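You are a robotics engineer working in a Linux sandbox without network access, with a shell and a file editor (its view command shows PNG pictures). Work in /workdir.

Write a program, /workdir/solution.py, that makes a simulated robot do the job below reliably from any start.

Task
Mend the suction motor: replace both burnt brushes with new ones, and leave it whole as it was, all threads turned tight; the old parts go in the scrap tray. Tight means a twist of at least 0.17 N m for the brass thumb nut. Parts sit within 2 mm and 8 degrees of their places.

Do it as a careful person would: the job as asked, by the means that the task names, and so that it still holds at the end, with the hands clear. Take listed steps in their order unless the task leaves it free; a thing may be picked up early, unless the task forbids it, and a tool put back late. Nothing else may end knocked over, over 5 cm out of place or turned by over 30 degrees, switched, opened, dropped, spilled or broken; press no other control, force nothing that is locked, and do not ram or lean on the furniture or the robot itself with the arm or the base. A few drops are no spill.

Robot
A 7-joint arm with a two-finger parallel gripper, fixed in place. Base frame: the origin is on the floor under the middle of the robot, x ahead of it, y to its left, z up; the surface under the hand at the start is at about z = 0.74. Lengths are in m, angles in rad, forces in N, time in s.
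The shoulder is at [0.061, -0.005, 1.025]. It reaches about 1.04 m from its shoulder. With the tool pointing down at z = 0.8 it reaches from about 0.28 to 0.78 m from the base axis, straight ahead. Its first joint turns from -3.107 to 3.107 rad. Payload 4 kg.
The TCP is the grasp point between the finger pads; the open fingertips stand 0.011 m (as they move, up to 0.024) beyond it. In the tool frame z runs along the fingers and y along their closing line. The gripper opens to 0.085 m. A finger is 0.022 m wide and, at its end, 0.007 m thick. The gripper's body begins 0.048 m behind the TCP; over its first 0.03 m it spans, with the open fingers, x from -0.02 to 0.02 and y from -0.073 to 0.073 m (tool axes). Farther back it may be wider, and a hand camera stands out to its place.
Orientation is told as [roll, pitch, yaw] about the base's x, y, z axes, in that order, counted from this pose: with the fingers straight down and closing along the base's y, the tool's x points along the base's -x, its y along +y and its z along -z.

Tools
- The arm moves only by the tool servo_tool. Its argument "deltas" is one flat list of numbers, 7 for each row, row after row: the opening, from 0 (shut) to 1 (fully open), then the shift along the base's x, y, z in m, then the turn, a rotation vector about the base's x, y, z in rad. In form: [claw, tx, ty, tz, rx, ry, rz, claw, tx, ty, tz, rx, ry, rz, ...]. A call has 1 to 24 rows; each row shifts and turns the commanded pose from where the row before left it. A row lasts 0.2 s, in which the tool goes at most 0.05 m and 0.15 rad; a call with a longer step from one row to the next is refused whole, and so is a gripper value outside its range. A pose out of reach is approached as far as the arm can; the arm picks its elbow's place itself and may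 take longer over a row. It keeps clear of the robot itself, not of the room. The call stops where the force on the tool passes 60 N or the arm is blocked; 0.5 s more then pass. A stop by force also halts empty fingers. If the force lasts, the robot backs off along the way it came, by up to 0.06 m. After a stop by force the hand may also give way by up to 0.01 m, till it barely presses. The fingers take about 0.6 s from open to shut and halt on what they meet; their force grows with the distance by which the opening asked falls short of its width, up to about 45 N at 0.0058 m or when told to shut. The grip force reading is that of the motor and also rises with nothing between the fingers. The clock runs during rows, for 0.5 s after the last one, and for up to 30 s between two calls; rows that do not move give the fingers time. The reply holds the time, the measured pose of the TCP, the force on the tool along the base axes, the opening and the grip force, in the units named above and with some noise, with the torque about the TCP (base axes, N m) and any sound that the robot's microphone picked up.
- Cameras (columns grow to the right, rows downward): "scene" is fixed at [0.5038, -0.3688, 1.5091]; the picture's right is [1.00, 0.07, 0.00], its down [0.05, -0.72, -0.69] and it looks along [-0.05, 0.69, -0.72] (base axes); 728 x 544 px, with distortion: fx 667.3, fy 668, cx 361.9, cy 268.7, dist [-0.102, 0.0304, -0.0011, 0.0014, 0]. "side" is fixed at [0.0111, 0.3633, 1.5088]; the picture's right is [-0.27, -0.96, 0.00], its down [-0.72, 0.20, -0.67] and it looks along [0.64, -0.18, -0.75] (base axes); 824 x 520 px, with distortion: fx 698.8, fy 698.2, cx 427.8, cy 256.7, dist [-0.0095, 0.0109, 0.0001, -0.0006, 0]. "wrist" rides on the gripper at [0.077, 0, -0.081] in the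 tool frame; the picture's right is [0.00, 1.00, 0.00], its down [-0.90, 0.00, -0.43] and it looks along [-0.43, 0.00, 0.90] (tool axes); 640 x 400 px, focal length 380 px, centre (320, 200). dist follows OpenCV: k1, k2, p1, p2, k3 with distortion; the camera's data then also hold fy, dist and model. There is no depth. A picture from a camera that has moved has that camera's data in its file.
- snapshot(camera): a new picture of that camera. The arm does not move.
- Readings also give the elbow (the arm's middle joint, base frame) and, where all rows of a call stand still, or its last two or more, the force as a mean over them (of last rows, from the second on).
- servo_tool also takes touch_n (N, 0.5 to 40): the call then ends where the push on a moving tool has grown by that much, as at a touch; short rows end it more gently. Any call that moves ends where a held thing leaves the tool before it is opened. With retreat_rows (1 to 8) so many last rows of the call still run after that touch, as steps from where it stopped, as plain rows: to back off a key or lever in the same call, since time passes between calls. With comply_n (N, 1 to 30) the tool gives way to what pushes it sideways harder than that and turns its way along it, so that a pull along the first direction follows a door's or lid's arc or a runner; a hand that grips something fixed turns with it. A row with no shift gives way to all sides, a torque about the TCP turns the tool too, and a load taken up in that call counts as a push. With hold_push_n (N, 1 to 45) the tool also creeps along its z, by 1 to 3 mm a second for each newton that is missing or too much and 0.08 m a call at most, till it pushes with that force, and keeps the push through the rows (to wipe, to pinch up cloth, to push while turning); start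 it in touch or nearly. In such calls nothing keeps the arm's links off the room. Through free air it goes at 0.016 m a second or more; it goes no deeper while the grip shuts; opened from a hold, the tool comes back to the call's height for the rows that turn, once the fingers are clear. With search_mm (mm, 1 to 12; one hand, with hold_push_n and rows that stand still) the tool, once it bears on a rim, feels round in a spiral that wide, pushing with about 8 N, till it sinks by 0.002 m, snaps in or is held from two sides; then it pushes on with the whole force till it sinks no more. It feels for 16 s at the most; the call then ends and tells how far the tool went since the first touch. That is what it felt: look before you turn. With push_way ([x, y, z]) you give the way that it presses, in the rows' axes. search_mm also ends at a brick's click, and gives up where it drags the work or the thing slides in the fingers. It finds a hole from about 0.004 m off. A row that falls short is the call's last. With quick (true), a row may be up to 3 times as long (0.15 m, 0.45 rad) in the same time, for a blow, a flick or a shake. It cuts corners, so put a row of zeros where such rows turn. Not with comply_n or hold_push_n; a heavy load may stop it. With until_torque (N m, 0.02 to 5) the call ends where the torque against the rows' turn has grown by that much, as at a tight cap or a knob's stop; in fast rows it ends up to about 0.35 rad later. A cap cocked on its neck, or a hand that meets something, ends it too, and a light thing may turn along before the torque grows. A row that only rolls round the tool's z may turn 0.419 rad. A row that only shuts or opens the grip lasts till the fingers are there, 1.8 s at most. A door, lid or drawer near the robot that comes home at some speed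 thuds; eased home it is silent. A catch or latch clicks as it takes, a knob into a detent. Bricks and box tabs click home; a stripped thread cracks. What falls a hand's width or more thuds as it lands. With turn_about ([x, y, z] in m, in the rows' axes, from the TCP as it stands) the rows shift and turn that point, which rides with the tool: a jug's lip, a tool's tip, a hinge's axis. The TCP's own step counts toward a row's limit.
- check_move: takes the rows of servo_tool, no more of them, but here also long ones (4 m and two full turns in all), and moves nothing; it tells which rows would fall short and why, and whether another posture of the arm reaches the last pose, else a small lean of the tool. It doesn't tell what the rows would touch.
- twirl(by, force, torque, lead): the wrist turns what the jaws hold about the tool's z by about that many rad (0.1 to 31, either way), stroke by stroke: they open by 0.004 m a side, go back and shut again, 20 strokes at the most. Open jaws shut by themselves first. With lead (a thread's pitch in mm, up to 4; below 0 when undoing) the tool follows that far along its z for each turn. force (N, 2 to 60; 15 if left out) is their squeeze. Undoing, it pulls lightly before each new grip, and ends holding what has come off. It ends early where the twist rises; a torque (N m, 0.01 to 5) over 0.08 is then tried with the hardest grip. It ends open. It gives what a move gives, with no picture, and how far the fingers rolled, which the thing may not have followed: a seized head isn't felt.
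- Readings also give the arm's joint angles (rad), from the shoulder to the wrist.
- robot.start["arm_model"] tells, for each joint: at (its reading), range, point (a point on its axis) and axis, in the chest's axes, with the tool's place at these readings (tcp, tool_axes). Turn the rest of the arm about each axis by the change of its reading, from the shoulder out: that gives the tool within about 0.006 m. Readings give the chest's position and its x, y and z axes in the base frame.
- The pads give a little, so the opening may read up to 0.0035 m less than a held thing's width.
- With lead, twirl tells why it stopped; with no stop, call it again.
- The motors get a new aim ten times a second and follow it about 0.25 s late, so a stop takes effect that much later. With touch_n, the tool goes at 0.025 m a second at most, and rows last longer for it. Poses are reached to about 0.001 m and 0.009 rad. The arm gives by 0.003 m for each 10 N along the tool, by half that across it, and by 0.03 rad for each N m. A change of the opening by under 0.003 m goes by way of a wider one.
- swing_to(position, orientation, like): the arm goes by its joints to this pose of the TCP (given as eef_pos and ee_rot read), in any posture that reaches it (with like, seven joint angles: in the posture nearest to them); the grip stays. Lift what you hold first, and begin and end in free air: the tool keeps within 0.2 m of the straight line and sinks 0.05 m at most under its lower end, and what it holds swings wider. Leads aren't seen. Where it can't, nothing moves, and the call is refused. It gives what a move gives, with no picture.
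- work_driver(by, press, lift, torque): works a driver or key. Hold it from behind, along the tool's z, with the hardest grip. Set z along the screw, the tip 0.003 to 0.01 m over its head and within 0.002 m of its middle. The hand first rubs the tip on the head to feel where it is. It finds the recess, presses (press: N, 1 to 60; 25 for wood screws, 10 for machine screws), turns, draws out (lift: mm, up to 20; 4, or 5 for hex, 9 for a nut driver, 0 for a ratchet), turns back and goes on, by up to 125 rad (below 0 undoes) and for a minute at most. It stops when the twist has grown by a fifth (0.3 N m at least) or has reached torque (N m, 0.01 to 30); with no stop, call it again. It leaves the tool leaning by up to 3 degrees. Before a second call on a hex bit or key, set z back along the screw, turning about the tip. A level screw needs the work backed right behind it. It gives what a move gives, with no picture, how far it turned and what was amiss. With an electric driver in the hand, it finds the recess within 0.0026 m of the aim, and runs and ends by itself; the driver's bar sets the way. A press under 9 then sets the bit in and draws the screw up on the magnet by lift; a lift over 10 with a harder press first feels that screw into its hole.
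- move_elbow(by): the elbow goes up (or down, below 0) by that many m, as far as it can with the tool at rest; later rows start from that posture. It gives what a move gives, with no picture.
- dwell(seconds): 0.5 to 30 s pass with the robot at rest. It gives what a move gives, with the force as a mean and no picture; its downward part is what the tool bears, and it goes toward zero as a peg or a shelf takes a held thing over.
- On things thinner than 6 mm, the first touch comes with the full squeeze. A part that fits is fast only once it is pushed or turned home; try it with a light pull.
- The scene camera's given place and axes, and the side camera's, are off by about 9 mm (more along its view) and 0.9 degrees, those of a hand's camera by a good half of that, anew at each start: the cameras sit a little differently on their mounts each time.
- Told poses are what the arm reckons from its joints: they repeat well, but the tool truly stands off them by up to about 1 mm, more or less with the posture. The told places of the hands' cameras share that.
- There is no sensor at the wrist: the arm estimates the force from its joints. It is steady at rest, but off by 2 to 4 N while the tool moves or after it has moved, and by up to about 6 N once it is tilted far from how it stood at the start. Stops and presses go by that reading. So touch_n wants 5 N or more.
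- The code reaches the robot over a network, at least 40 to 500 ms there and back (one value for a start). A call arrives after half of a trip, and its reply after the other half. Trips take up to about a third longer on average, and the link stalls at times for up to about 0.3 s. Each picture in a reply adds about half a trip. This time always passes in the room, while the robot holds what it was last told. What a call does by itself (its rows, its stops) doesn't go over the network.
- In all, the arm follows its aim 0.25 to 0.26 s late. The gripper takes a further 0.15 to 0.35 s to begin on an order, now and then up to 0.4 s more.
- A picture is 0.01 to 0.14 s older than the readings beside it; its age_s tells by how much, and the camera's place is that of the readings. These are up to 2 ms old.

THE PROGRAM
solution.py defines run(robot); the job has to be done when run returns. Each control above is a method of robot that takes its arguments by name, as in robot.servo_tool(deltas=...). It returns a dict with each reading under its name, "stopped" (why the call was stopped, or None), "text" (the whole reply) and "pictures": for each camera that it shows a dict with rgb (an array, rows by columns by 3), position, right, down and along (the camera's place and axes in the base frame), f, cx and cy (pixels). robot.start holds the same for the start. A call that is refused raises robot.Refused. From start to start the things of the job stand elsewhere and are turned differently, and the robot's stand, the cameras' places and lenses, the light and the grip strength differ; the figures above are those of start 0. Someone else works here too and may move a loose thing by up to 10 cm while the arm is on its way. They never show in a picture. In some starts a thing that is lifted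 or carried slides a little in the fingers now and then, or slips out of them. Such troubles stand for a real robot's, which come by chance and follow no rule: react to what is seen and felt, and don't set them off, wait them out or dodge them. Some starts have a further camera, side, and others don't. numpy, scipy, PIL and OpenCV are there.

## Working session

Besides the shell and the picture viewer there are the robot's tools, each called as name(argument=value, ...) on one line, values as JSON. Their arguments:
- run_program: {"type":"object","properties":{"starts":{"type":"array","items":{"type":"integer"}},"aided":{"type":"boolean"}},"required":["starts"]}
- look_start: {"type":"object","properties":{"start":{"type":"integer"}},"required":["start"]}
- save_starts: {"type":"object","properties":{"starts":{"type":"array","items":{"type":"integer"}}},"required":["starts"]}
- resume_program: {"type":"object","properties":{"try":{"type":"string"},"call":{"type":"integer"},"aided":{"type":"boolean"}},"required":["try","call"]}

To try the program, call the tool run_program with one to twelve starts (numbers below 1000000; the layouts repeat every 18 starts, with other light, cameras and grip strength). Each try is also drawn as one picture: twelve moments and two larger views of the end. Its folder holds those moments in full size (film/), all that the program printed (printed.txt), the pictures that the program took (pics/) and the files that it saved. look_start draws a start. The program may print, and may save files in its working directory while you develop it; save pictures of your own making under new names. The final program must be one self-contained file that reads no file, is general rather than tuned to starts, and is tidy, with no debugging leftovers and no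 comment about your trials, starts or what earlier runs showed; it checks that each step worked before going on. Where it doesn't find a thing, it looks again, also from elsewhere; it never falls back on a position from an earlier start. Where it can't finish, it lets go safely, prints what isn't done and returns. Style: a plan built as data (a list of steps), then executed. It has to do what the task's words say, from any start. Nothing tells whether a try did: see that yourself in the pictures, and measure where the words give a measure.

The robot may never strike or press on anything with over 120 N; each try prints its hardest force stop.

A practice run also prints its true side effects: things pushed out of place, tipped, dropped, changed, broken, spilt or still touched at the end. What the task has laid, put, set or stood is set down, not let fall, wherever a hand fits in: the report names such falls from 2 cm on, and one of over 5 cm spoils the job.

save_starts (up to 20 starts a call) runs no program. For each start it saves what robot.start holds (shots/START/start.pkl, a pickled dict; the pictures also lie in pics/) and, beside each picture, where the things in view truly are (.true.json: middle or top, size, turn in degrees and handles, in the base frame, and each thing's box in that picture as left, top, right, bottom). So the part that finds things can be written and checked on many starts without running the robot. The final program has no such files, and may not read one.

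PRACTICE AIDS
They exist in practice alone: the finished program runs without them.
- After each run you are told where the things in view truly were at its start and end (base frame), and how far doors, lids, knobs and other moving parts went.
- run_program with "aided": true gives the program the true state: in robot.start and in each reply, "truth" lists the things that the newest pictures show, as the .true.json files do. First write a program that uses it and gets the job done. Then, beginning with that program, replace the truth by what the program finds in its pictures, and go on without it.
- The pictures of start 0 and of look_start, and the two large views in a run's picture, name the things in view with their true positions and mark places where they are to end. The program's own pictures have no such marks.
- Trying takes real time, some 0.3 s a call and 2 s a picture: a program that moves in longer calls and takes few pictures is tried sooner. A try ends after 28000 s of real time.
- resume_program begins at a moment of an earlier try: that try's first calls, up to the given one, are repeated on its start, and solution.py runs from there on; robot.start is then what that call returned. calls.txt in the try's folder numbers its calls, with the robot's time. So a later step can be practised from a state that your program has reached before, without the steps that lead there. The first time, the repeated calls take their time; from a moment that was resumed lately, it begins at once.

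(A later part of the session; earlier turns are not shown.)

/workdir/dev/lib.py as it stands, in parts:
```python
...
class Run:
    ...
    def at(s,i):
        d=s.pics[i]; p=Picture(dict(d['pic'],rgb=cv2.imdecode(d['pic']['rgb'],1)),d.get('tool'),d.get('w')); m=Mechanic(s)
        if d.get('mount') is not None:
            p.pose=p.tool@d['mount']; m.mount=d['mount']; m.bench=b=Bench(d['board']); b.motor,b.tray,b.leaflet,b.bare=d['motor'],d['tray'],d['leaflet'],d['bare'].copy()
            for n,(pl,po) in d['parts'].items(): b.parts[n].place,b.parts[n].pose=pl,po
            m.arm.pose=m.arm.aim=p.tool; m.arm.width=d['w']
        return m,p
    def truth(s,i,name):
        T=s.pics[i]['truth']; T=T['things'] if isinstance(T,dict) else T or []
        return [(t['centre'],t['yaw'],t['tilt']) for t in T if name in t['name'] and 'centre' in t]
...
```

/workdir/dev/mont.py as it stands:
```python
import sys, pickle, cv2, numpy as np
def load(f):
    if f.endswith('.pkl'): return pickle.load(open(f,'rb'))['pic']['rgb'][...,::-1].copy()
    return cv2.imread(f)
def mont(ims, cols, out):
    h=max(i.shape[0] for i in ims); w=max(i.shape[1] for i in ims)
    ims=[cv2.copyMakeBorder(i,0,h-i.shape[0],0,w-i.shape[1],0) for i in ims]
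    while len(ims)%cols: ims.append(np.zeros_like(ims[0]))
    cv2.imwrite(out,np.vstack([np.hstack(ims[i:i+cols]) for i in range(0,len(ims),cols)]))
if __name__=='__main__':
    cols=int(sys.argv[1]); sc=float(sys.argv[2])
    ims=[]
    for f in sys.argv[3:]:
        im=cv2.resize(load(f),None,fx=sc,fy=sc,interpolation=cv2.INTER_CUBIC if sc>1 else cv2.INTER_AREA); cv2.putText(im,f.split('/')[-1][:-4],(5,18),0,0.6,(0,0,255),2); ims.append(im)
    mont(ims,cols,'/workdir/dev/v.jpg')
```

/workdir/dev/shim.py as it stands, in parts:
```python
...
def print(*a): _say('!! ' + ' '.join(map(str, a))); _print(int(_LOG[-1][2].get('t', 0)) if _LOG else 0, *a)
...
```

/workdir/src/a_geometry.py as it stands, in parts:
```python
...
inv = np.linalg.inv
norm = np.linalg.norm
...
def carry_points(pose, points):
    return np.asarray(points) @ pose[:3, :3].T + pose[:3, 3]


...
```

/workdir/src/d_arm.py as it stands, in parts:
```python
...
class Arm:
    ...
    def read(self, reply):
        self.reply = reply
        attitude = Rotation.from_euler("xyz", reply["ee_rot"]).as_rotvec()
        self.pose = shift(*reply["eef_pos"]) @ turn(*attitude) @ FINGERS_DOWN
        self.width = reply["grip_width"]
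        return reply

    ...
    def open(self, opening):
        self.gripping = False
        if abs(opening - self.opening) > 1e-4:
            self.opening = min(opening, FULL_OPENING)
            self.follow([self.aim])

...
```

```bash
cd /workdir; cat src/h_job.py; cat dev/shim.py; cat dev/lib.py
```

```text
# ------------------------------------------------------------------------------- handling

THREAD_PITCH = 0.001
STROKE = 5.0
STROKE_TRAVEL = STROKE * THREAD_PITCH / (2 * np.pi)
TIGHTENING_TORQUE = 0.25


class Mechanic(Looker):
    """The things that the hand does. Each public step can be begun again after trouble."""

    def __init__(self, robot):
        super().__init__(robot)
        self.failed_grasps = []

    def grip(self, part, tool, width, pose):
        """Lowers the open fingers round the part, which is at this pose, and shuts them."""
        arm = self.arm
        over = carry_points(pose, part.kind.corners)[:, 2].max() - carry_points(tool, TIP_CORNERS)[:, 2].min()
        arm.move(shift(z=over + 0.004) @ tool)
        arm.feel(tool, 8, 0.005)
        if arm.pose[2, 3] - tool[2, 3] > 0.003:
            raise Trouble("the fingers met something on their way down")
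        arm.shut(width)

    def take(self, part, pose):
        part.place, part.pose = "hand", part.kind.squeezed(inv(self.arm.pose) @ pose)

    def let_go(self, part, place):
        part.place, part.pose = place, self.arm.pose @ part.pose
        self.arm.open(max(self.arm.width, part.kind.width) + SPARE_OPENING)

    def pick_up(self, part):
        """Takes a part off the bench. The last look at it is from just above."""
        arm = self.arm
        self.find(part)
        tool, width = choose_grasp(arm, self.bench, part, self.failed_grasps)
        for _ in range(4):
            arm.open(width + SPARE_OPENING)
            self.hover(tool, 0.045)
            if self.see_loose(part, self.look()) < SURE:
                raise Trouble("the part is no longer where it was")
            before, (tool, width) = tool, choose_grasp(arm, self.bench, part, self.failed_grasps)
            if is_small(inv(before) @ tool, 0.008, 0.1):
                break
        else:
            raise Trouble("the part does not stay in one place")
        self.failed_grasps.append(tool)
        self.grip(part, tool, width, part.pose)
        self.failed_grasps.clear()
        self.take(part, part.pose)
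        arm.move(shift(z=0.02) @ arm.aim, 0.01)
        self.see_held(part, self.look())

    def set_down(self, part, tool, place):
        self.hover(tool, 0.012)
        self.arm.feel(shift(z=-0.003) @ tool, 6)
        if self.arm.pose[2, 3] - tool[2, 3] > 0.007:
            raise Trouble("something is in the way where the part should go")
        self.let_go(part, place)
        self.arm.move(shift(z=0.045) @ self.arm.aim, 0.02)

    def park(self, part):
        """Sets the held part down on a spot that a look from above shows to be free."""
        tool = None
        for _ in range(4):
            before, tool = tool, choose_parking(self.arm, self.bench, part)
            if before is not None and norm((tool - before)[:2, 3]) < 0.03:
                break
            self.go_over(tool)
            self.see_held(part, self.look())
        self.set_down(part, tool, "bench")
        if self.see_loose(part, self.look()) < SURE:
            raise Trouble("the part is not where it was set down")

    def wind_back(self, nut, place, wrist_angle):
        """Opens the fingers, turns the wrist to this angle and centres it on a nut at this place."""
        arm = self.arm
        arm.open(nut.width + SPARE_OPENING)
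        arm.roll(arm.wound - wrist_angle)
        off = place + nut.pinch - carry_points(arm.pose @ inv(nut.grip), nut.pinch)
        if norm(off) > 0.0015:
            arm.forget_aim()
            arm.move(shift(*off) @ arm.aim)

    def stroke(self, nut, place, way):
        """One turn of the wrist on a nut: down its thread if way is 1, up if it is -1."""
        self.wind_back(nut, place, way * STROKE / 2)
        self.arm.shut(nut.width, 0.008)
        self.arm.roll(way * STROKE, way * STROKE_TRAVEL)

    def undo(self, nut, seat):
        """Turns a nut up its thread till a light pull brings it along."""
        arm = self.arm
        for height in np.arange(14) * STROKE_TRAVEL:
            self.stroke(nut, seat + min(height, nut.thread) * UP, -1)
            if height > nut.thread:
                before = arm.aim
                if arm.feel(shift(z=0.007) @ before, 7, 0.001):
                    return
                arm.feel(before, 7)
        raise Trouble("the nut does not come off")

    def tighten(self, nut, seat):
        """Runs a nut down, turns it firmly home and checks that it then resists the torque."""
        arm = self.arm
        for height in np.arange(nut.thread, STROKE_TRAVEL, -STROKE_TRAVEL):
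            self.stroke(nut, seat + height * UP, 1)
        turned_home = False
        for _ in range(8):
            self.wind_back(nut, seat, 1.5)
            stopped = arm.twirl(by=8, force=30, torque=TIGHTENING_TORQUE, lead=1000 * THREAD_PITCH)
            if "torque" in stopped and turned_home and abs(arm.reply["fingers rolled"]) < 1.0:
                return self.wind_back(nut, seat, 0)
            turned_home = "torque" in stopped
            if turned_home:
                self.wind_back(nut, seat, 0.8)
                arm.shut(nut.width)
                arm.roll(1.6, step=0.08)
        raise Trouble("the nut does not get tight")

    def take_out(self, part):
        """Takes a part off the motor."""
        arm, kind = self.arm, part.kind
        self.rise()
        arm.open(kind.width + SPARE_OPENING)
        self.hover(seating_pose(arm, self.bench.motor, part, inv(kind.grip)), 0.035)
        motor = self.see_motor(self.look())
        seat = motor @ part.seat
        self.grip(part, seating_pose(arm, motor, part, inv(kind.grip)), kind.width, seat)
        if kind.thread:
            self.undo(kind, seat[:3, 3])
        self.take(part, arm.pose @ inv(kind.grip) if kind.thread else seat)
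        before = arm.aim
        if not any(arm.feel(shift(z=kind.travel + 0.003) @ before, 13) for _ in range(2)):
            arm.feel(before, 7)
            self.let_go(part, "motor")
            raise Trouble("the part does not come off")
        self.see_held(part, self.look())

    def fetch(self, part):
        if part.place == "motor":
            self.take_out(part)
        elif part.place != "hand":
            self.pick_up(part)

    def put_in(self, part):
        """Lowers the held part onto its seat, by sight and then by touch. Returns the seat or None."""
        arm, kind = self.arm, part.kind
        self.hover(seating_pose(arm, self.bench.motor, part, part.pose), kind.travel + 0.014)
        picture = self.look()
        self.see_held(part, picture)
        motor = self.see_motor(picture)
        if not fit_to_seat(arm, motor, part, part.pose):
            return None
        tool = seating_pose(arm, motor, part, part.pose)
        home = tool[2, 3] + kind.thread
        arm.move(shift(z=kind.travel + 0.003) @ tool)
        for search, newtons in ((False, 9), (False, 12), (True, 8)):
            if search:
                arm.feel_round()
            arm.press_down(home, newtons)
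            if arm.pose[2, 3] < home + 0.002:
                return motor @ part.seat
        arm.feel(shift(z=kind.travel + 0.003) @ tool, 13)
        return None

    def remove(self, part):
        """Takes a part off and stands it on the bench."""
        for _ in range(5):
            self.fetch(part)
            self.park(part)
            if is_upright(part.pose):
                return

    def scrap(self, part):
        """Takes a part off and lays it in the emptier half of the tray."""
        arm, bench = self.arm, self.bench
        self.fetch(part)
        self.go_over(arm.pointing_down(bench.tray[:3, 3], 0) @ shift(x=0.02))
        picture = self.look()
        self.find_tray([picture])
        slots = [bench.tray @ turn(z=half) @ shift(x=0.017, z=TRAY_FLOOR) @ turn(z=np.pi / 2) for half in (0, np.pi)]
        outline = part.kind.prisms[0].skin
        slot = max(slots, key=lambda slot: picture.shows("yellow", carry_points(slot, outline)).mean())
        tool = min((arm.within_reach(slot @ turn(z=half) @ part.kind.grip) for half in (0, np.pi)),
                   key=lambda tool: abs(arm.wrist_angle(tool)))
        self.set_down(part, tool, "tray")
        if self.look().shows("dark", carry_points(part.pose, outline)).mean() < 0.3:
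            raise Trouble("the part is not to be seen in the tray")

    def fit(self, part):
        """Puts a part in its place on the motor and makes it fast."""
        arm = self.arm
        for _ in range(5):
            self.fetch(part)
            seat = self.put_in(part) if fit_to_seat(arm, self.bench.motor, part, part.pose) else None
            if seat is not None:
                break
            self.park(part)
        else:
            raise Trouble("the part does not go in")
        self.let_go(part, "motor")
        if part.kind.thread:
            self.tighten(part.kind, seat[:3, 3])
        for height in (0.015, 0.05):
            arm.move(shift(z=height) @ arm.aim)
            if self.is_seated(part, self.look()):
                return
        raise Trouble("the part does not sit in its place")

    def stand_clear(self):
        self.rise(TRAVEL_Z + 0.1)

    def recover(self, trouble):
        """Brings the hand, and what is known of it, to a state from which a step can begin."""
        held = self.bench.at("hand") if self.bench else []
        if held and isinstance(trouble, Dropped):
            self.let_go(held[0], "bench")
        elif not held and self.arm.gripping:
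            self.arm.open(NUT.width + SPARE_OPENING)

    def give_up(self):
        for part in self.bench.at("hand") if self.bench else []:
            self.park(part)
        self.stand_clear()


# ----------------------------------------------------------------------------------- plan

@dataclass
class Step:
    words: str
    action: Callable
    part: str = None


PLAN = [
    Step("find the motor and the scrap tray", Mechanic.survey),
    Step("pull the fan off", Mechanic.remove, "fan"),
    Step("undo the first thumb nut", Mechanic.remove, "nut 1"),
    Step("undo the second thumb nut", Mechanic.remove, "nut 2"),
    Step("lift the end bracket off", Mechanic.remove, "bracket"),
    Step("lay the first burnt brush in the scrap tray", Mechanic.scrap, "burnt brush 1"),
    Step("lay the second burnt brush in the scrap tray", Mechanic.scrap, "burnt brush 2"),
    Step("fit the first new brush, its carbon toward the shaft", Mechanic.fit, "new brush 1"),
    Step("fit the second new brush, its carbon toward the shaft", Mechanic.fit, "new brush 2"),
    Step("put the end bracket back", Mechanic.fit, "bracket"),
    Step("screw the first thumb nut tight", Mechanic.fit, "nut 1"),
    Step("screw the second thumb nut tight", Mechanic.fit, "nut 2"),
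    Step("push the fan home", Mechanic.fit, "fan"),
    Step("take the hand clear", Mechanic.stand_clear),
]
ATTEMPTS = 6


def carry_out(mechanic, step):
    """Tries a step till it works. Tells whether it did."""
    trouble = None
    for _ in range(ATTEMPTS):
        try:
            if trouble:
                mechanic.recover(trouble)
            step.action(mechanic, *[mechanic.bench.parts[step.part]] if step.part else [])
            return True
        except (Trouble, mechanic.robot.Refused) as error:
            trouble = error
            print(f"Trouble with '{step.words}': {trouble}")
    return False


def run(robot):
    mechanic = Mechanic(robot)
    for index, step in enumerate(PLAN):
        if not carry_out(mechanic, step):
            carry_out(mechanic, Step("let go safely", Mechanic.give_up))
            print("Not done:", "; ".join(left.words for left in PLAN[index:-1]))
            return
    print("Done: both brushes are replaced and the motor is whole again.")


# ---- development shim
import pickle, sys, time, traceback
_LOG, _PICS, _TXT = [], [], []
_STOP = None
def _f(v):
    if isinstance(v, np.ndarray) and v.shape == (4, 4):
        q = v @ FINGERS_DOWN if v[2, 2] < -0.3 else v
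        return '<%.1f %.1f %.1f y%.1f l%.1f,%.1f%s>' % (*v[:3, 3] * 1000, np.degrees(yaw_of(q)), *np.degrees(lean_of(q))[:2], 'v' * (q is not v))
    if isinstance(v, (tuple, list)): return ' '.join(_f(x) for x in v)
    if isinstance(v, (float, np.floating)): return '%.4f' % v if abs(v) < 0.1 else '%.2f' % v
    if isinstance(v, Part): return v.name
    return str(v) if isinstance(v, (int, str, bool, np.bool_)) else ''
def _say(s): _TXT.append('%6.1f %s' % (_LOG[-1][2].get('t', 0) if _LOG else 0, s))
def _trace(owner, name, after=None):
    fn = owner[name] if isinstance(owner, dict) else getattr(owner, name)
    def g(*a, **k):
        t = time.process_time(); r = fn(*a, **k); t = time.process_time() - t
        _say(f'{name} {after(*a) if after else ""} -> {_f(r)}' + (f' cpu{t:.1f}' if t > 1.5 else '')); return r
    owner.__setitem__(name, g) if isinstance(owner, dict) else setattr(owner, name, g)
for _n in ('calibrate', 'measure_motor', 'measure_held', 'choose_grasp', 'choose_parking', 'find_loose'): _trace(globals(), _n)
_trace(Looker, 'is_seated'); _trace(Looker, 'find_tray', lambda s, *a: _f([s.bench.tray, inv(s.bench.motor) @ s.bench.leaflet]))
_H = lambda a: _f(a.pose) + ' ' + ' '.join(l[:50] for l in a.reply['text'].splitlines() if l.startswith(('heard', 'stopped', 'fingers rolled')))
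_trace(Arm, 'feel', lambda s, g, *a: _f(g) + _H(s)); _trace(Arm, 'feel_round', _H); _trace(Arm, 'twirl', lambda s: _H(s) + str(s.reply['stopped']))
_forget = Arm.forget_aim
def _forget2(s):
    who = traceback.extract_stack()[-2].name
    if who in ('move', 'wind_back'): _say(f'   resync in {who} call {_R.n} {_f(s.aim)} {_f(s.pose)}')
    _forget(s)
Arm.forget_aim = _forget2
_look = Looker.look
def _look2(s):
    p = _look(s); b = s.bench; who = [f.name for f in traceback.extract_stack()[-4:-1]]
    st = dict(mount=s.mount, tool=p.tool, w=s.arm.width, who=who, call=_R.n, t=s.arm.reply['t'])
    if b: st.update(board=b.board, motor=b.motor, tray=b.tray, leaflet=b.leaflet, bare=b.bare.copy(), parts={n: (q.place, q.pose) for n, q in b.parts.items()})
    _PICS[-1].update(st); _say(f'pic#{len(_PICS) - 1} call {_R.n} {who[-1]} w={s.arm.width * 1000:.1f} elbow {s.arm.reply["elbow"][2]:.2f}'); return p
Looker.look = _look2
_carry = carry_out
def carry_out(m, step):
    if m.bench:
        for n, q in m.bench.parts.items(): q.name = n
    _say('== ' + step.words)
    if _STOP and _STOP in step.words: raise SystemExit
    return _carry(m, step)
_print = print
def print(*a): _say('!! ' + ' '.join(map(str, a))); _print(int(_LOG[-1][2].get('t', 0)) if _LOG else 0, *a)
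class _R:
    n = 0
    def __init__(s, r): s.r, s.start, s.Refused = r, r.start, r.Refused
    def __getattr__(s, name):
        def g(**k):
            _R.n += 1; o = getattr(s.r, name)(**k)
            if name == 'snapshot': _PICS.append(dict(pic=o['pictures'][k['camera']], truth=o.get('truth')))
            else:
                _LOG.append((name, k, {a: b for a, b in o.items() if a not in ('pictures', 'truth')}, _R.n))
                for l in o['text'].splitlines():
                    if l.startswith('heard') or 'left the tool' in l or 'out of reach' in l: _say(f'   call {_R.n} {o.get("eef_pos")} {l[:90]}')
                if o.get('t', 0) > 1900: raise SystemExit
            return o
        return g
_run = run
def run(robot):
    try: _run(_R(robot))
    except SystemExit: _print('cut short')
    except Exception: _print(traceback.format_exc()[-900:]); _say(traceback.format_exc())
    for p in _PICS: p['pic'] = dict(p['pic'], rgb=cv2.imencode('.png', np.asarray(p['pic']['rgb'], np.uint8))[1])
    pickle.dump(dict(log=_LOG, pics=_PICS, start={k: v for k, v in robot.start.items() if k != 'pictures'}), open('log.pkl', 'wb'))
    open('trace.txt', 'w').write('\n'.join(_TXT) + '\n')
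import sys, pickle, glob, time, json
sys.path.insert(0,'/workdir/dev')
from mont import mont
for f in sorted(glob.glob('/workdir/src/*.py')): exec(compile(open(f).read(),f,'exec'))
def draw(view, box=None, sc=3, cols=((0,0,255),(255,0,255),(0,255,255),(255,255,0),(0,255,0))):
    pic,cam,bodies,_=view; im=pic.rgb[...,::-1].astype(np.uint8)
    x0,y0,x1,y1=box or (0,0,im.shape[1],im.shape[0])
    im=cv2.resize(im[y0:y1,x0:x1],None,fx=sc,fy=sc,interpolation=cv2.INTER_CUBIC)
    im=(255*(im/255.)**0.7).astype(np.uint8)
    for i,b in enumerate(bodies):
        e=visible_edges(view,b)
        for q in (pic.pixels(carry_points(b[1],e[:,:3]),cam)+0.5-[x0,y0])*sc-0.5:
            cv2.circle(im,(int(q[0]*16),int(q[1]*16)),16 if sc>1.5 else 8,cols[i%len(cols)],-1,cv2.LINE_AA,4)
    return im
def old(f):
    d=pickle.load(open(f'/workdir/runs/{f}.pkl','rb')); T=shift(*d['p']); T[:3,:3]=d['R']; return Picture(d['pic'],T,d['w'])
def survey_pics(d): return [Picture(s['pic'],s['tool'],s['w']) for s in pickle.load(open(d+'/survey.pkl','rb'))]
np.set_printoptions(precision=2,suppress=True,linewidth=170)
class Run:
    def __init__(s,name):
        s.name=name.split('/')[-1]; d=pickle.load(open(f'/workdir/runs/{s.name}/log.pkl','rb')); s.pics,s.log,s.start=d['pics'],d['log'],d['start']
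    def at(s,i):
        d=s.pics[i]; p=Picture(dict(d['pic'],rgb=cv2.imdecode(d['pic']['rgb'],1)),d.get('tool'),d.get('w')); m=Mechanic(s)
        if d.get('mount') is not None:
            p.pose=p.tool@d['mount']; m.mount=d['mount']; m.bench=b=Bench(d['board']); b.motor,b.tray,b.leaflet,b.bare=d['motor'],d['tray'],d['leaflet'],d['bare'].copy()
            for n,(pl,po) in d['parts'].items(): b.parts[n].place,b.parts[n].pose=pl,po
            m.arm.pose=m.arm.aim=p.tool; m.arm.width=d['w']
        return m,p
    def truth(s,i,name):
        T=s.pics[i]['truth']; T=T['things'] if isinstance(T,dict) else T or []
        return [(t['centre'],t['yaw'],t['tilt']) for t in T if name in t['name'] and 'centre' in t]
PAL=dict(mat=(60,140,60),pale=(220,220,220),dark=(30,30,30),wood=(90,140,190),brass=(0,200,255),blue=(255,80,0),red=(0,0,255))
def cm(p):
    o=np.zeros(p.rgb.shape); n=np.zeros(p.rgb.shape[:2])
    for c,v in PAL.items(): o[p.colours[c]]+=v; n+=p.colours[c]
    o[n==0]=(255,0,255); return (o/np.maximum(n,1)[...,None]).astype(np.uint8)
def F(v):
    q = v @ FINGERS_DOWN if v[2, 2] < -0.3 else v
    return '<%.1f %.1f %.1f y%.1f l%.1f,%.1f%s>' % (*v[:3, 3] * 1000, np.degrees(yaw_of(q)), *np.degrees(lean_of(q))[:2], 'v' * (q is not v))
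```

```bash
cd /workdir; cat dev/sub.py dev/show.py dev/t12.py dev/t9.py dev/t11.py dev/drops.py; ls runs | tail -30; du -sh runs; df -h . | tail -1
```

```text
def sub(f,a,b):
    f='/workdir/src/'+f if '/' not in f else f
    s=open(f).read(); assert s.count(a)>=1,(f,a); open(f,'w').write(s.replace(a,b))
def cut(f,a,b,new):
    f='/workdir/src/'+f; s=open(f).read(); i=s.index(a); j=s.index(b,i) if b else len(s); open(f,'w').write(s[:i]+new+s[j:])
# show.py cols scale run:idx[m][@x,y,w,h] ...   (m = colour masks)
exec(open('/workdir/dev/lib.py').read())
ims=[]; R={}; sc=float(sys.argv[2])
for a in sys.argv[3:]:
    if ':' in a: r,a=a.split(':')
    a,_,box=a.partition('@'); R.setdefault(r,None); R[r]=R[r] or Run(r); m,p=R[r].at(int(a.rstrip('mb')))
    im=cm(p) if a.endswith('m') else cv2.resize(np.dstack([m.bench.bare[::-1,::-1]*200]*3).astype(np.uint8),(400,400),interpolation=0) if a.endswith('b') else p.rgb[...,::-1].astype(np.uint8)
    if box: x,y,w,h=map(int,box.split(',')); im=cv2.resize(im[y:y+h,x:x+w],(640,640*h//w),interpolation=cv2.INTER_CUBIC)
    im=cv2.resize(im,None,fx=sc,fy=sc,interpolation=cv2.INTER_AREA); cv2.putText(im,f'{r[9:]}#{a}',(4,16),0,.55,(0,0,255),2); ims.append(im)
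mont(ims,int(sys.argv[1]),'/workdir/dev/v.jpg')
# righting, planned offline from random lying poses
exec(open('/workdir/dev/lib.py').read())
rng=np.random.default_rng(int(sys.argv[1]))
for a in sys.argv[2:]:
    r,i,n=a.split(':'); R=Run(r); res=[]; T=0
    for trial in range(14):
        m,p=R.at(int(i)); arm,b=m.arm,m.bench; q=b.parts[n]; k=q.kind
        arm.reply=dict(arm.reply,**{'joint angles':[0]*7})
        while 1:
            c=b.cells[b.bare][rng.integers(b.bare.sum())]
            rest=k.rests[1+trial%(len(k.rests)-1)]; po=k.resting(shift(*c)@turn(z=rng.uniform(-3,3))@rest@shift(*-k.middle),BENCH_Z)
            pts=carry_points(po,k.corners)
            if norm(c-b.motor[:3,3])<.25 and min(pr.distance(carry_points(inv(P),pts)).min() for prs,P in b.fixtures()+b.loose(q) for pr in prs)>0: break
        q.place,q.pose='bench',po; s='%d'%np.degrees(norm(lean_of(po)))
        try:
            for it in range(5):
                t0=time.time(); g=choose_grasp(arm,b,q,[]); tool,w=g[:2]; arm.pose=arm.aim=tool; arm.width=w; q.place,q.pose='hand',k.squeezed(inv(tool)@q.pose,*g[2:])
                tool=choose_parking(arm,b,q); T=max(T,time.time()-t0); arm.pose=arm.aim=tool; po=tool@q.pose
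                up=max((x[2,:3] for re in k.rests for x in k.spun(re)),key=lambda u:u@po[2,:3]); v=po[:3,:3]@up; ax=np.cross(v,UP)
                q.place,q.pose='bench',k.resting(turned_about(po,carry_points(po,k.middle),ax),BENCH_Z); s+='>%d'%np.degrees(norm(lean_of(po)))
                if is_upright(q.pose): break
        except Trouble as e: s+=' X(%s) '%str(e)[12:16]+str((carry_points(inv(b.motor),c)[:2]*1000).round())
        res.append(s)
    print(a,'  '.join(res),'cpu %.1f'%T)
# t9.py run idx part ... : loose finder, drawn
exec(open('/workdir/dev/lib.py').read())
ims=[]
for a in sys.argv[1:]:
    r,i,n=a.split(':'); R=Run(r); m,p=R.at(int(i)); b=m.bench; q=b.parts[n]; o=b.fixtures()+p.fingers
    f=sorted(find_loose(p,q.kind,o,p.mask_of(o,1)),key=lambda t:-t[0]); print(a,[(round(s,2),F(T)) for s,T in f],R.truth(int(i),{'nut':'nut','new':'blue','bur':'burnt','fan':'fan','bra':'bracket'}[n[:3]]))
    T=f[0][1] if f else q.pose; c=np.clip(p.pixels(carry_points(T,q.kind.middle)).astype(int),60,[580,340]); box=(c[0]-60,c[1]-60,c[0]+60,c[1]+60)
    ims+=[draw((p,p.pose,[(q.kind.prisms,T)],o),box,2.5),cv2.resize(cm(p)[box[1]:box[3],box[0]:box[2]],None,fx=2.5,fy=2.5,interpolation=0)]
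mont(ims,4,'dev/v.jpg')
# every loose part in every picture against the truth; false finds are drawn
exec(open('/workdir/dev/lib.py').read())
NM={'nut':'nut','new':'blue','bur':'burnt','fan':'fan','bra':'bracket'}
ims=[]
for r in sys.argv[1:]:
    R=Run(r); out=[]; worst={}
    for i,d in enumerate(R.pics):
        if d.get('who',[''])[-1] in ('park','find','pick_up','look_round'):
            m,p=R.at(i); b=m.bench; o=b.fixtures()+b.hand_in(p)
            for n in ('fan','bracket','nut 1','new brush 1','burnt brush 1'):
                k=b.parts[n].kind; T=[np.array(t[0]) for t in R.truth(i,NM[n[:3]]) if t[0][2]<.76]+[q.pose[:3,3]+k.middle for q in b.at('bench') if q.kind is k and q.pose is not None]
                for s,po in find_loose(p,k,o,p.mask_of(o,1)):
                    c=carry_points(po,k.middle); e=min([norm(c-t) for t in T],default=1)
                    if e>.008 and s>.6:
                        out.append(f'#{i} {n[:3]} {s:.2f}'); c=np.clip(p.pixels(c).astype(int),80,[560,320])
                        im=draw((p,p.pose,[(k.prisms,po)],o),(c[0]-80,c[1]-80,c[0]+80,c[1]+80),1.25); cv2.putText(im,r[9:]+out[-1],(2,14),0,.45,(0,255,255),1); ims.append((s,im))
                    if e<=.008 and norm((c-p.tool[:3,3])[:2])<.03: worst[n[:3]]=min(worst.get(n[:3],(1,0)),(round(float(s),2),i))
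    print(r,worst,out)
if ims: mont([im for s,im in sorted(ims,key=lambda t:-t[0])[:18]],6,'dev/v.jpg')
import pickle,sys,glob,numpy as np
np.set_printoptions(precision=0,suppress=True,linewidth=200)
for f in sorted(sum([glob.glob(f'/workdir/runs/{a}*/log.pkl') for a in sys.argv[1:]],[])):
    L=pickle.load(open(f,'rb'))['log']
    for i in range(1,len(L)):
        n,k,o,c=L[i]
        if n=='servo_tool' and k['deltas'][0]==0 and o['grip_width']<.004 and L[i-1][2]['grip_width']>.008 and L[i-1][1].get('deltas',[1])[0]==0:
            print(f.split('/')[-2]); j=i
            while L[j-1][1].get('deltas',[1])[0]==0: j-=1
            for n,k,o,c in L[max(j,i-3):i+1]:
                d=np.reshape(k['deltas'],(-1,7)); print('  ',c,o['t'],len(d),d[:,1:4].sum(0)*1000,f'{d[:,6].sum():.1f}',np.array(o['eef_pos'])*1000,f"w{o['grip_width']*1000:.1f} f{o['finger_force']}",[l for l in o['text'].splitlines() if l.startswith('heard')],(o['stopped'] or '')[:30])
012_start3
012_start4
013_start0
014_start0
015_start0
016_start0
017_start20
017_start21
017_start23
017_start32
018_start25
018_start27
018_start32
018_start33
018_start34
018_start35
018_start36
018_start37
019_start21
019_start22
019_start24
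019_start26
019_start28
019_start29
019_start30
019_start32
019_start33
019_start35
019_start36
019_start37
1.5G	runs
/dev/vda        252G  3.0G   79G   4% /
```

```bash
cd /workdir; python3 dev/show.py 3 1 019_start21:42 019_start21:46 019_start21:50 019_start21:51 019_start21:55 019_start21:57
```

```text
(no output)
```

View /workdir/dev/v.jpg

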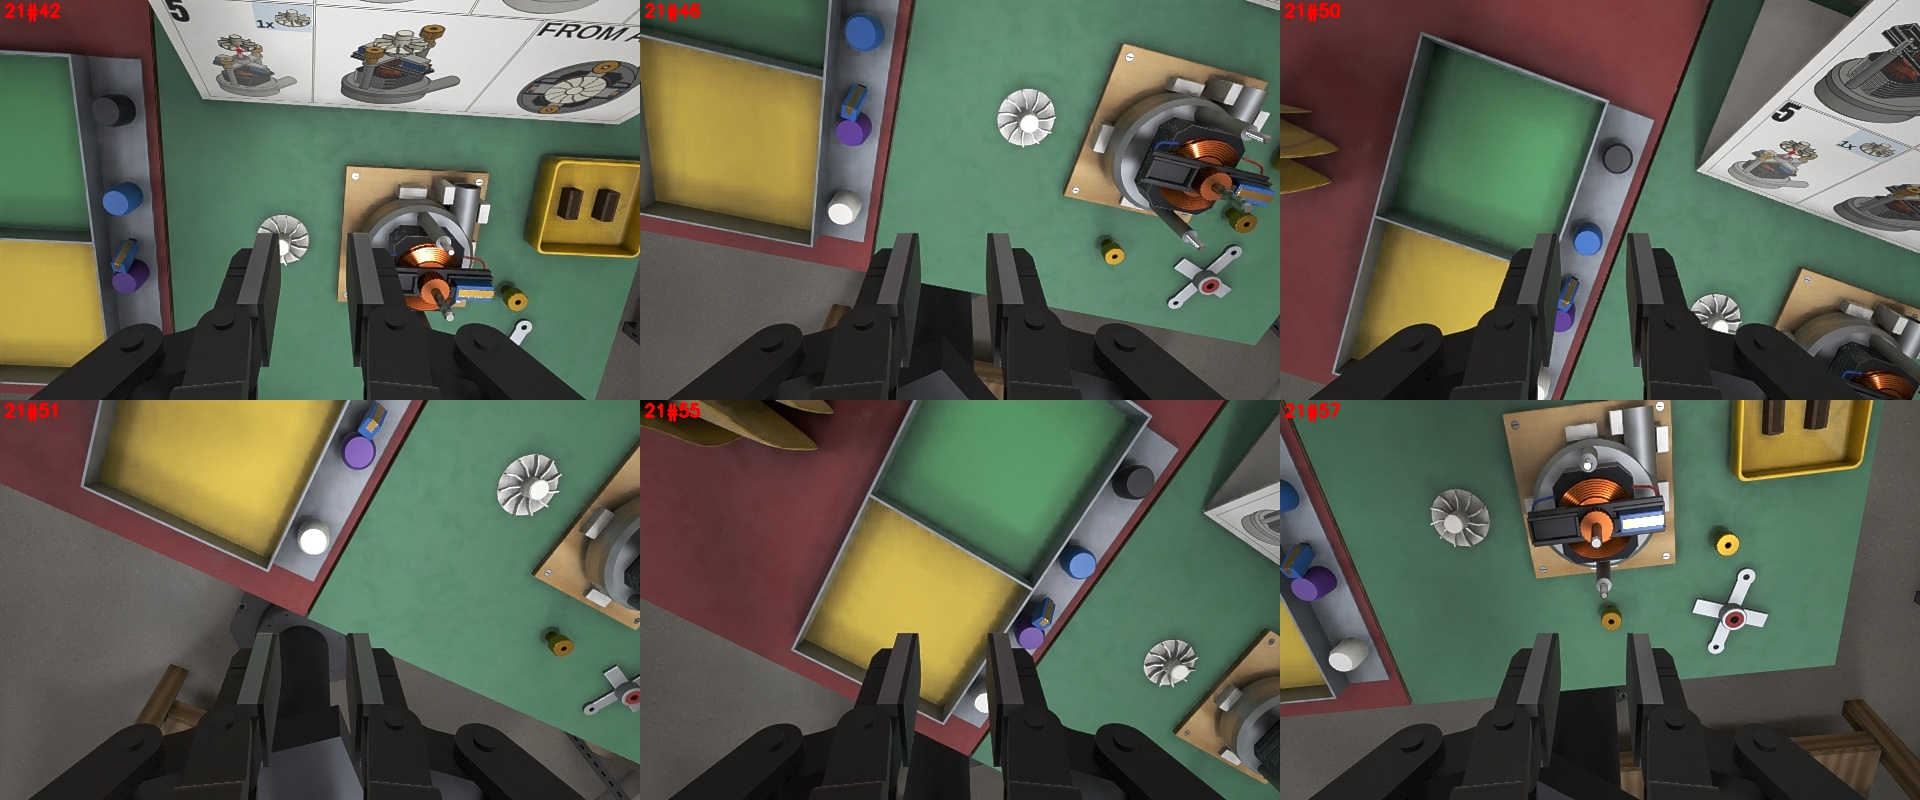

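```bash
cd /workdir; cat > dev/landed.py <<'E'
# where dropped parts came to lie (motor frame)
exec(open('/workdir/dev/lib.py').read())
NM={'nut':'nut','new':'blue','bur':'burnt','fan':'fan','bra':'bracket'}
for f in sorted(sum([glob.glob(f'/workdir/runs/{a}*/trace.txt') for a in sys.argv[1:]],[])):
    L=open(f).read().splitlines(); R=None
    for j,l in enumerate(L):
        if 'slipped out' in l:
            R=R or Run(f.split('/')[-2]); t=float(l.split()[0]); i=next((i for i,d in enumerate(R.pics) if d.get('t',0)>t),None)
            if i is None: continue
            m,p=R.at(i); b=m.bench; n,q=max(((n,q) for n,q in b.parts.items() if q.place=='bench' and q.pose is not None),key=lambda x:x[1].pose[2,3])
            known=[o.pose[:3,3] if o.place!='motor' else (b.motor@o.seat)[:3,3] for o in b.parts.values() if o is not q and o.kind is q.kind and (o.pose is not None or o.place=='motor')]
            res=None
            for k in range(i,min(i+22,len(R.pics))):
                T=[x for x in R.truth(k,NM[n[:3]]) if all(norm(np.array(x[0])-c)>.02 for c in known)]
                if T: res=(k,[((carry_points(inv(b.motor),x[0])*1000).round().tolist(),round(x[2])) for x in T]); break
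            nxt=next((x for x in L[j+1:] if '== ' in x),'9999 end')
            print(R.name,int(t),n,'from',(carry_points(inv(b.motor),q.pose[:3,3])*1000).round(),'->',res,'| next',int(float(nxt.split()[0])-t),'FAIL' if 'let go' in nxt or 'end'==nxt[-3:] else '')
E
python3 dev/landed.py 017 018 019; python3 dev/show.py 4 0.7 019_start22:1 019_start24:1 019_start26:1 019_start28:1 019_start29:1 019_start30:1 019_start32:1 019_start33:1  019_start22:30b 019_start24:30b 019_start26:30b 019_start28:30b
```

```text
017_start20 805 fan from [-145.   16.    0.] -> (54, [([-146.0, 16.0, 12.0], 0)]) | next 303 FAIL
017_start20 959 fan from [-145.   18.    0.] -> (55, [([-146.0, 17.0, 12.0], 0)]) | next 148 FAIL
017_start21 211 fan from [-140.    4.    0.] -> (12, [([-140.0, 4.0, 12.0], 0)]) | next 317 
017_start21 212 fan from [-140.    4.    0.] -> (12, [([-140.0, 4.0, 12.0], 0)]) | next 317 
017_start21 376 fan from [-140.    6.    0.] -> (13, [([-140.0, 6.0, 12.0], 0)]) | next 152 
017_start21 701 fan from [-140.    7.    0.] -> (18, [([-140.0, 7.0, 12.0], 0)]) | next 157 
017_start21 1103 nut 1 from [   4. -127.  181.] -> (61, [([-49.0, -90.0, 10.0], 73)]) | next 16 FAIL
017_start23 189 fan from [-140.   -3.    0.] -> (12, [([-140.0, -3.0, 12.0], 0)]) | next 333 
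017_start23 339 fan from [-140.   -2.    0.] -> (13, [([-140.0, -2.0, 12.0], 0)]) | next 182 
017_start23 698 fan from [-141.   -2.    0.] -> (18, [([-141.0, -2.0, 12.0], 0)]) | next 192 
017_start32 392 fan from [  -0. -146.    0.] -> (13, [([-0.0, -146.0, 12.0], 0)]) | next 545 FAIL
017_start32 569 fan from [  -1. -146.    0.] -> (14, [([-1.0, -146.0, 12.0], 0)]) | next 367 FAIL
017_start32 753 fan from [  -1. -146.    0.] -> (15, [([-1.0, -146.0, 12.0], 0)]) | next 184 FAIL
019_start21 505 new brush 2 from [-19.  11. 183.] -> (40, [([-307.0, -21.0, 21.0], 60)]) | next 259 FAIL
019_start24 308 nut 2 from [ -0.  46. 181.] -> (17, [([100.0, 74.0, 11.0], 90)]) | next 33 
019_start24 516 nut 1 from [  -0. -128.  182.] -> (53, [([423.0, -740.0, -729.0], 90)]) | next 238 FAIL
019_start36 514 nut 1 from [122. -55. 182.] -> (50, [([157.0, -89.0, 14.0], 180)]) | next 107 FAIL
```

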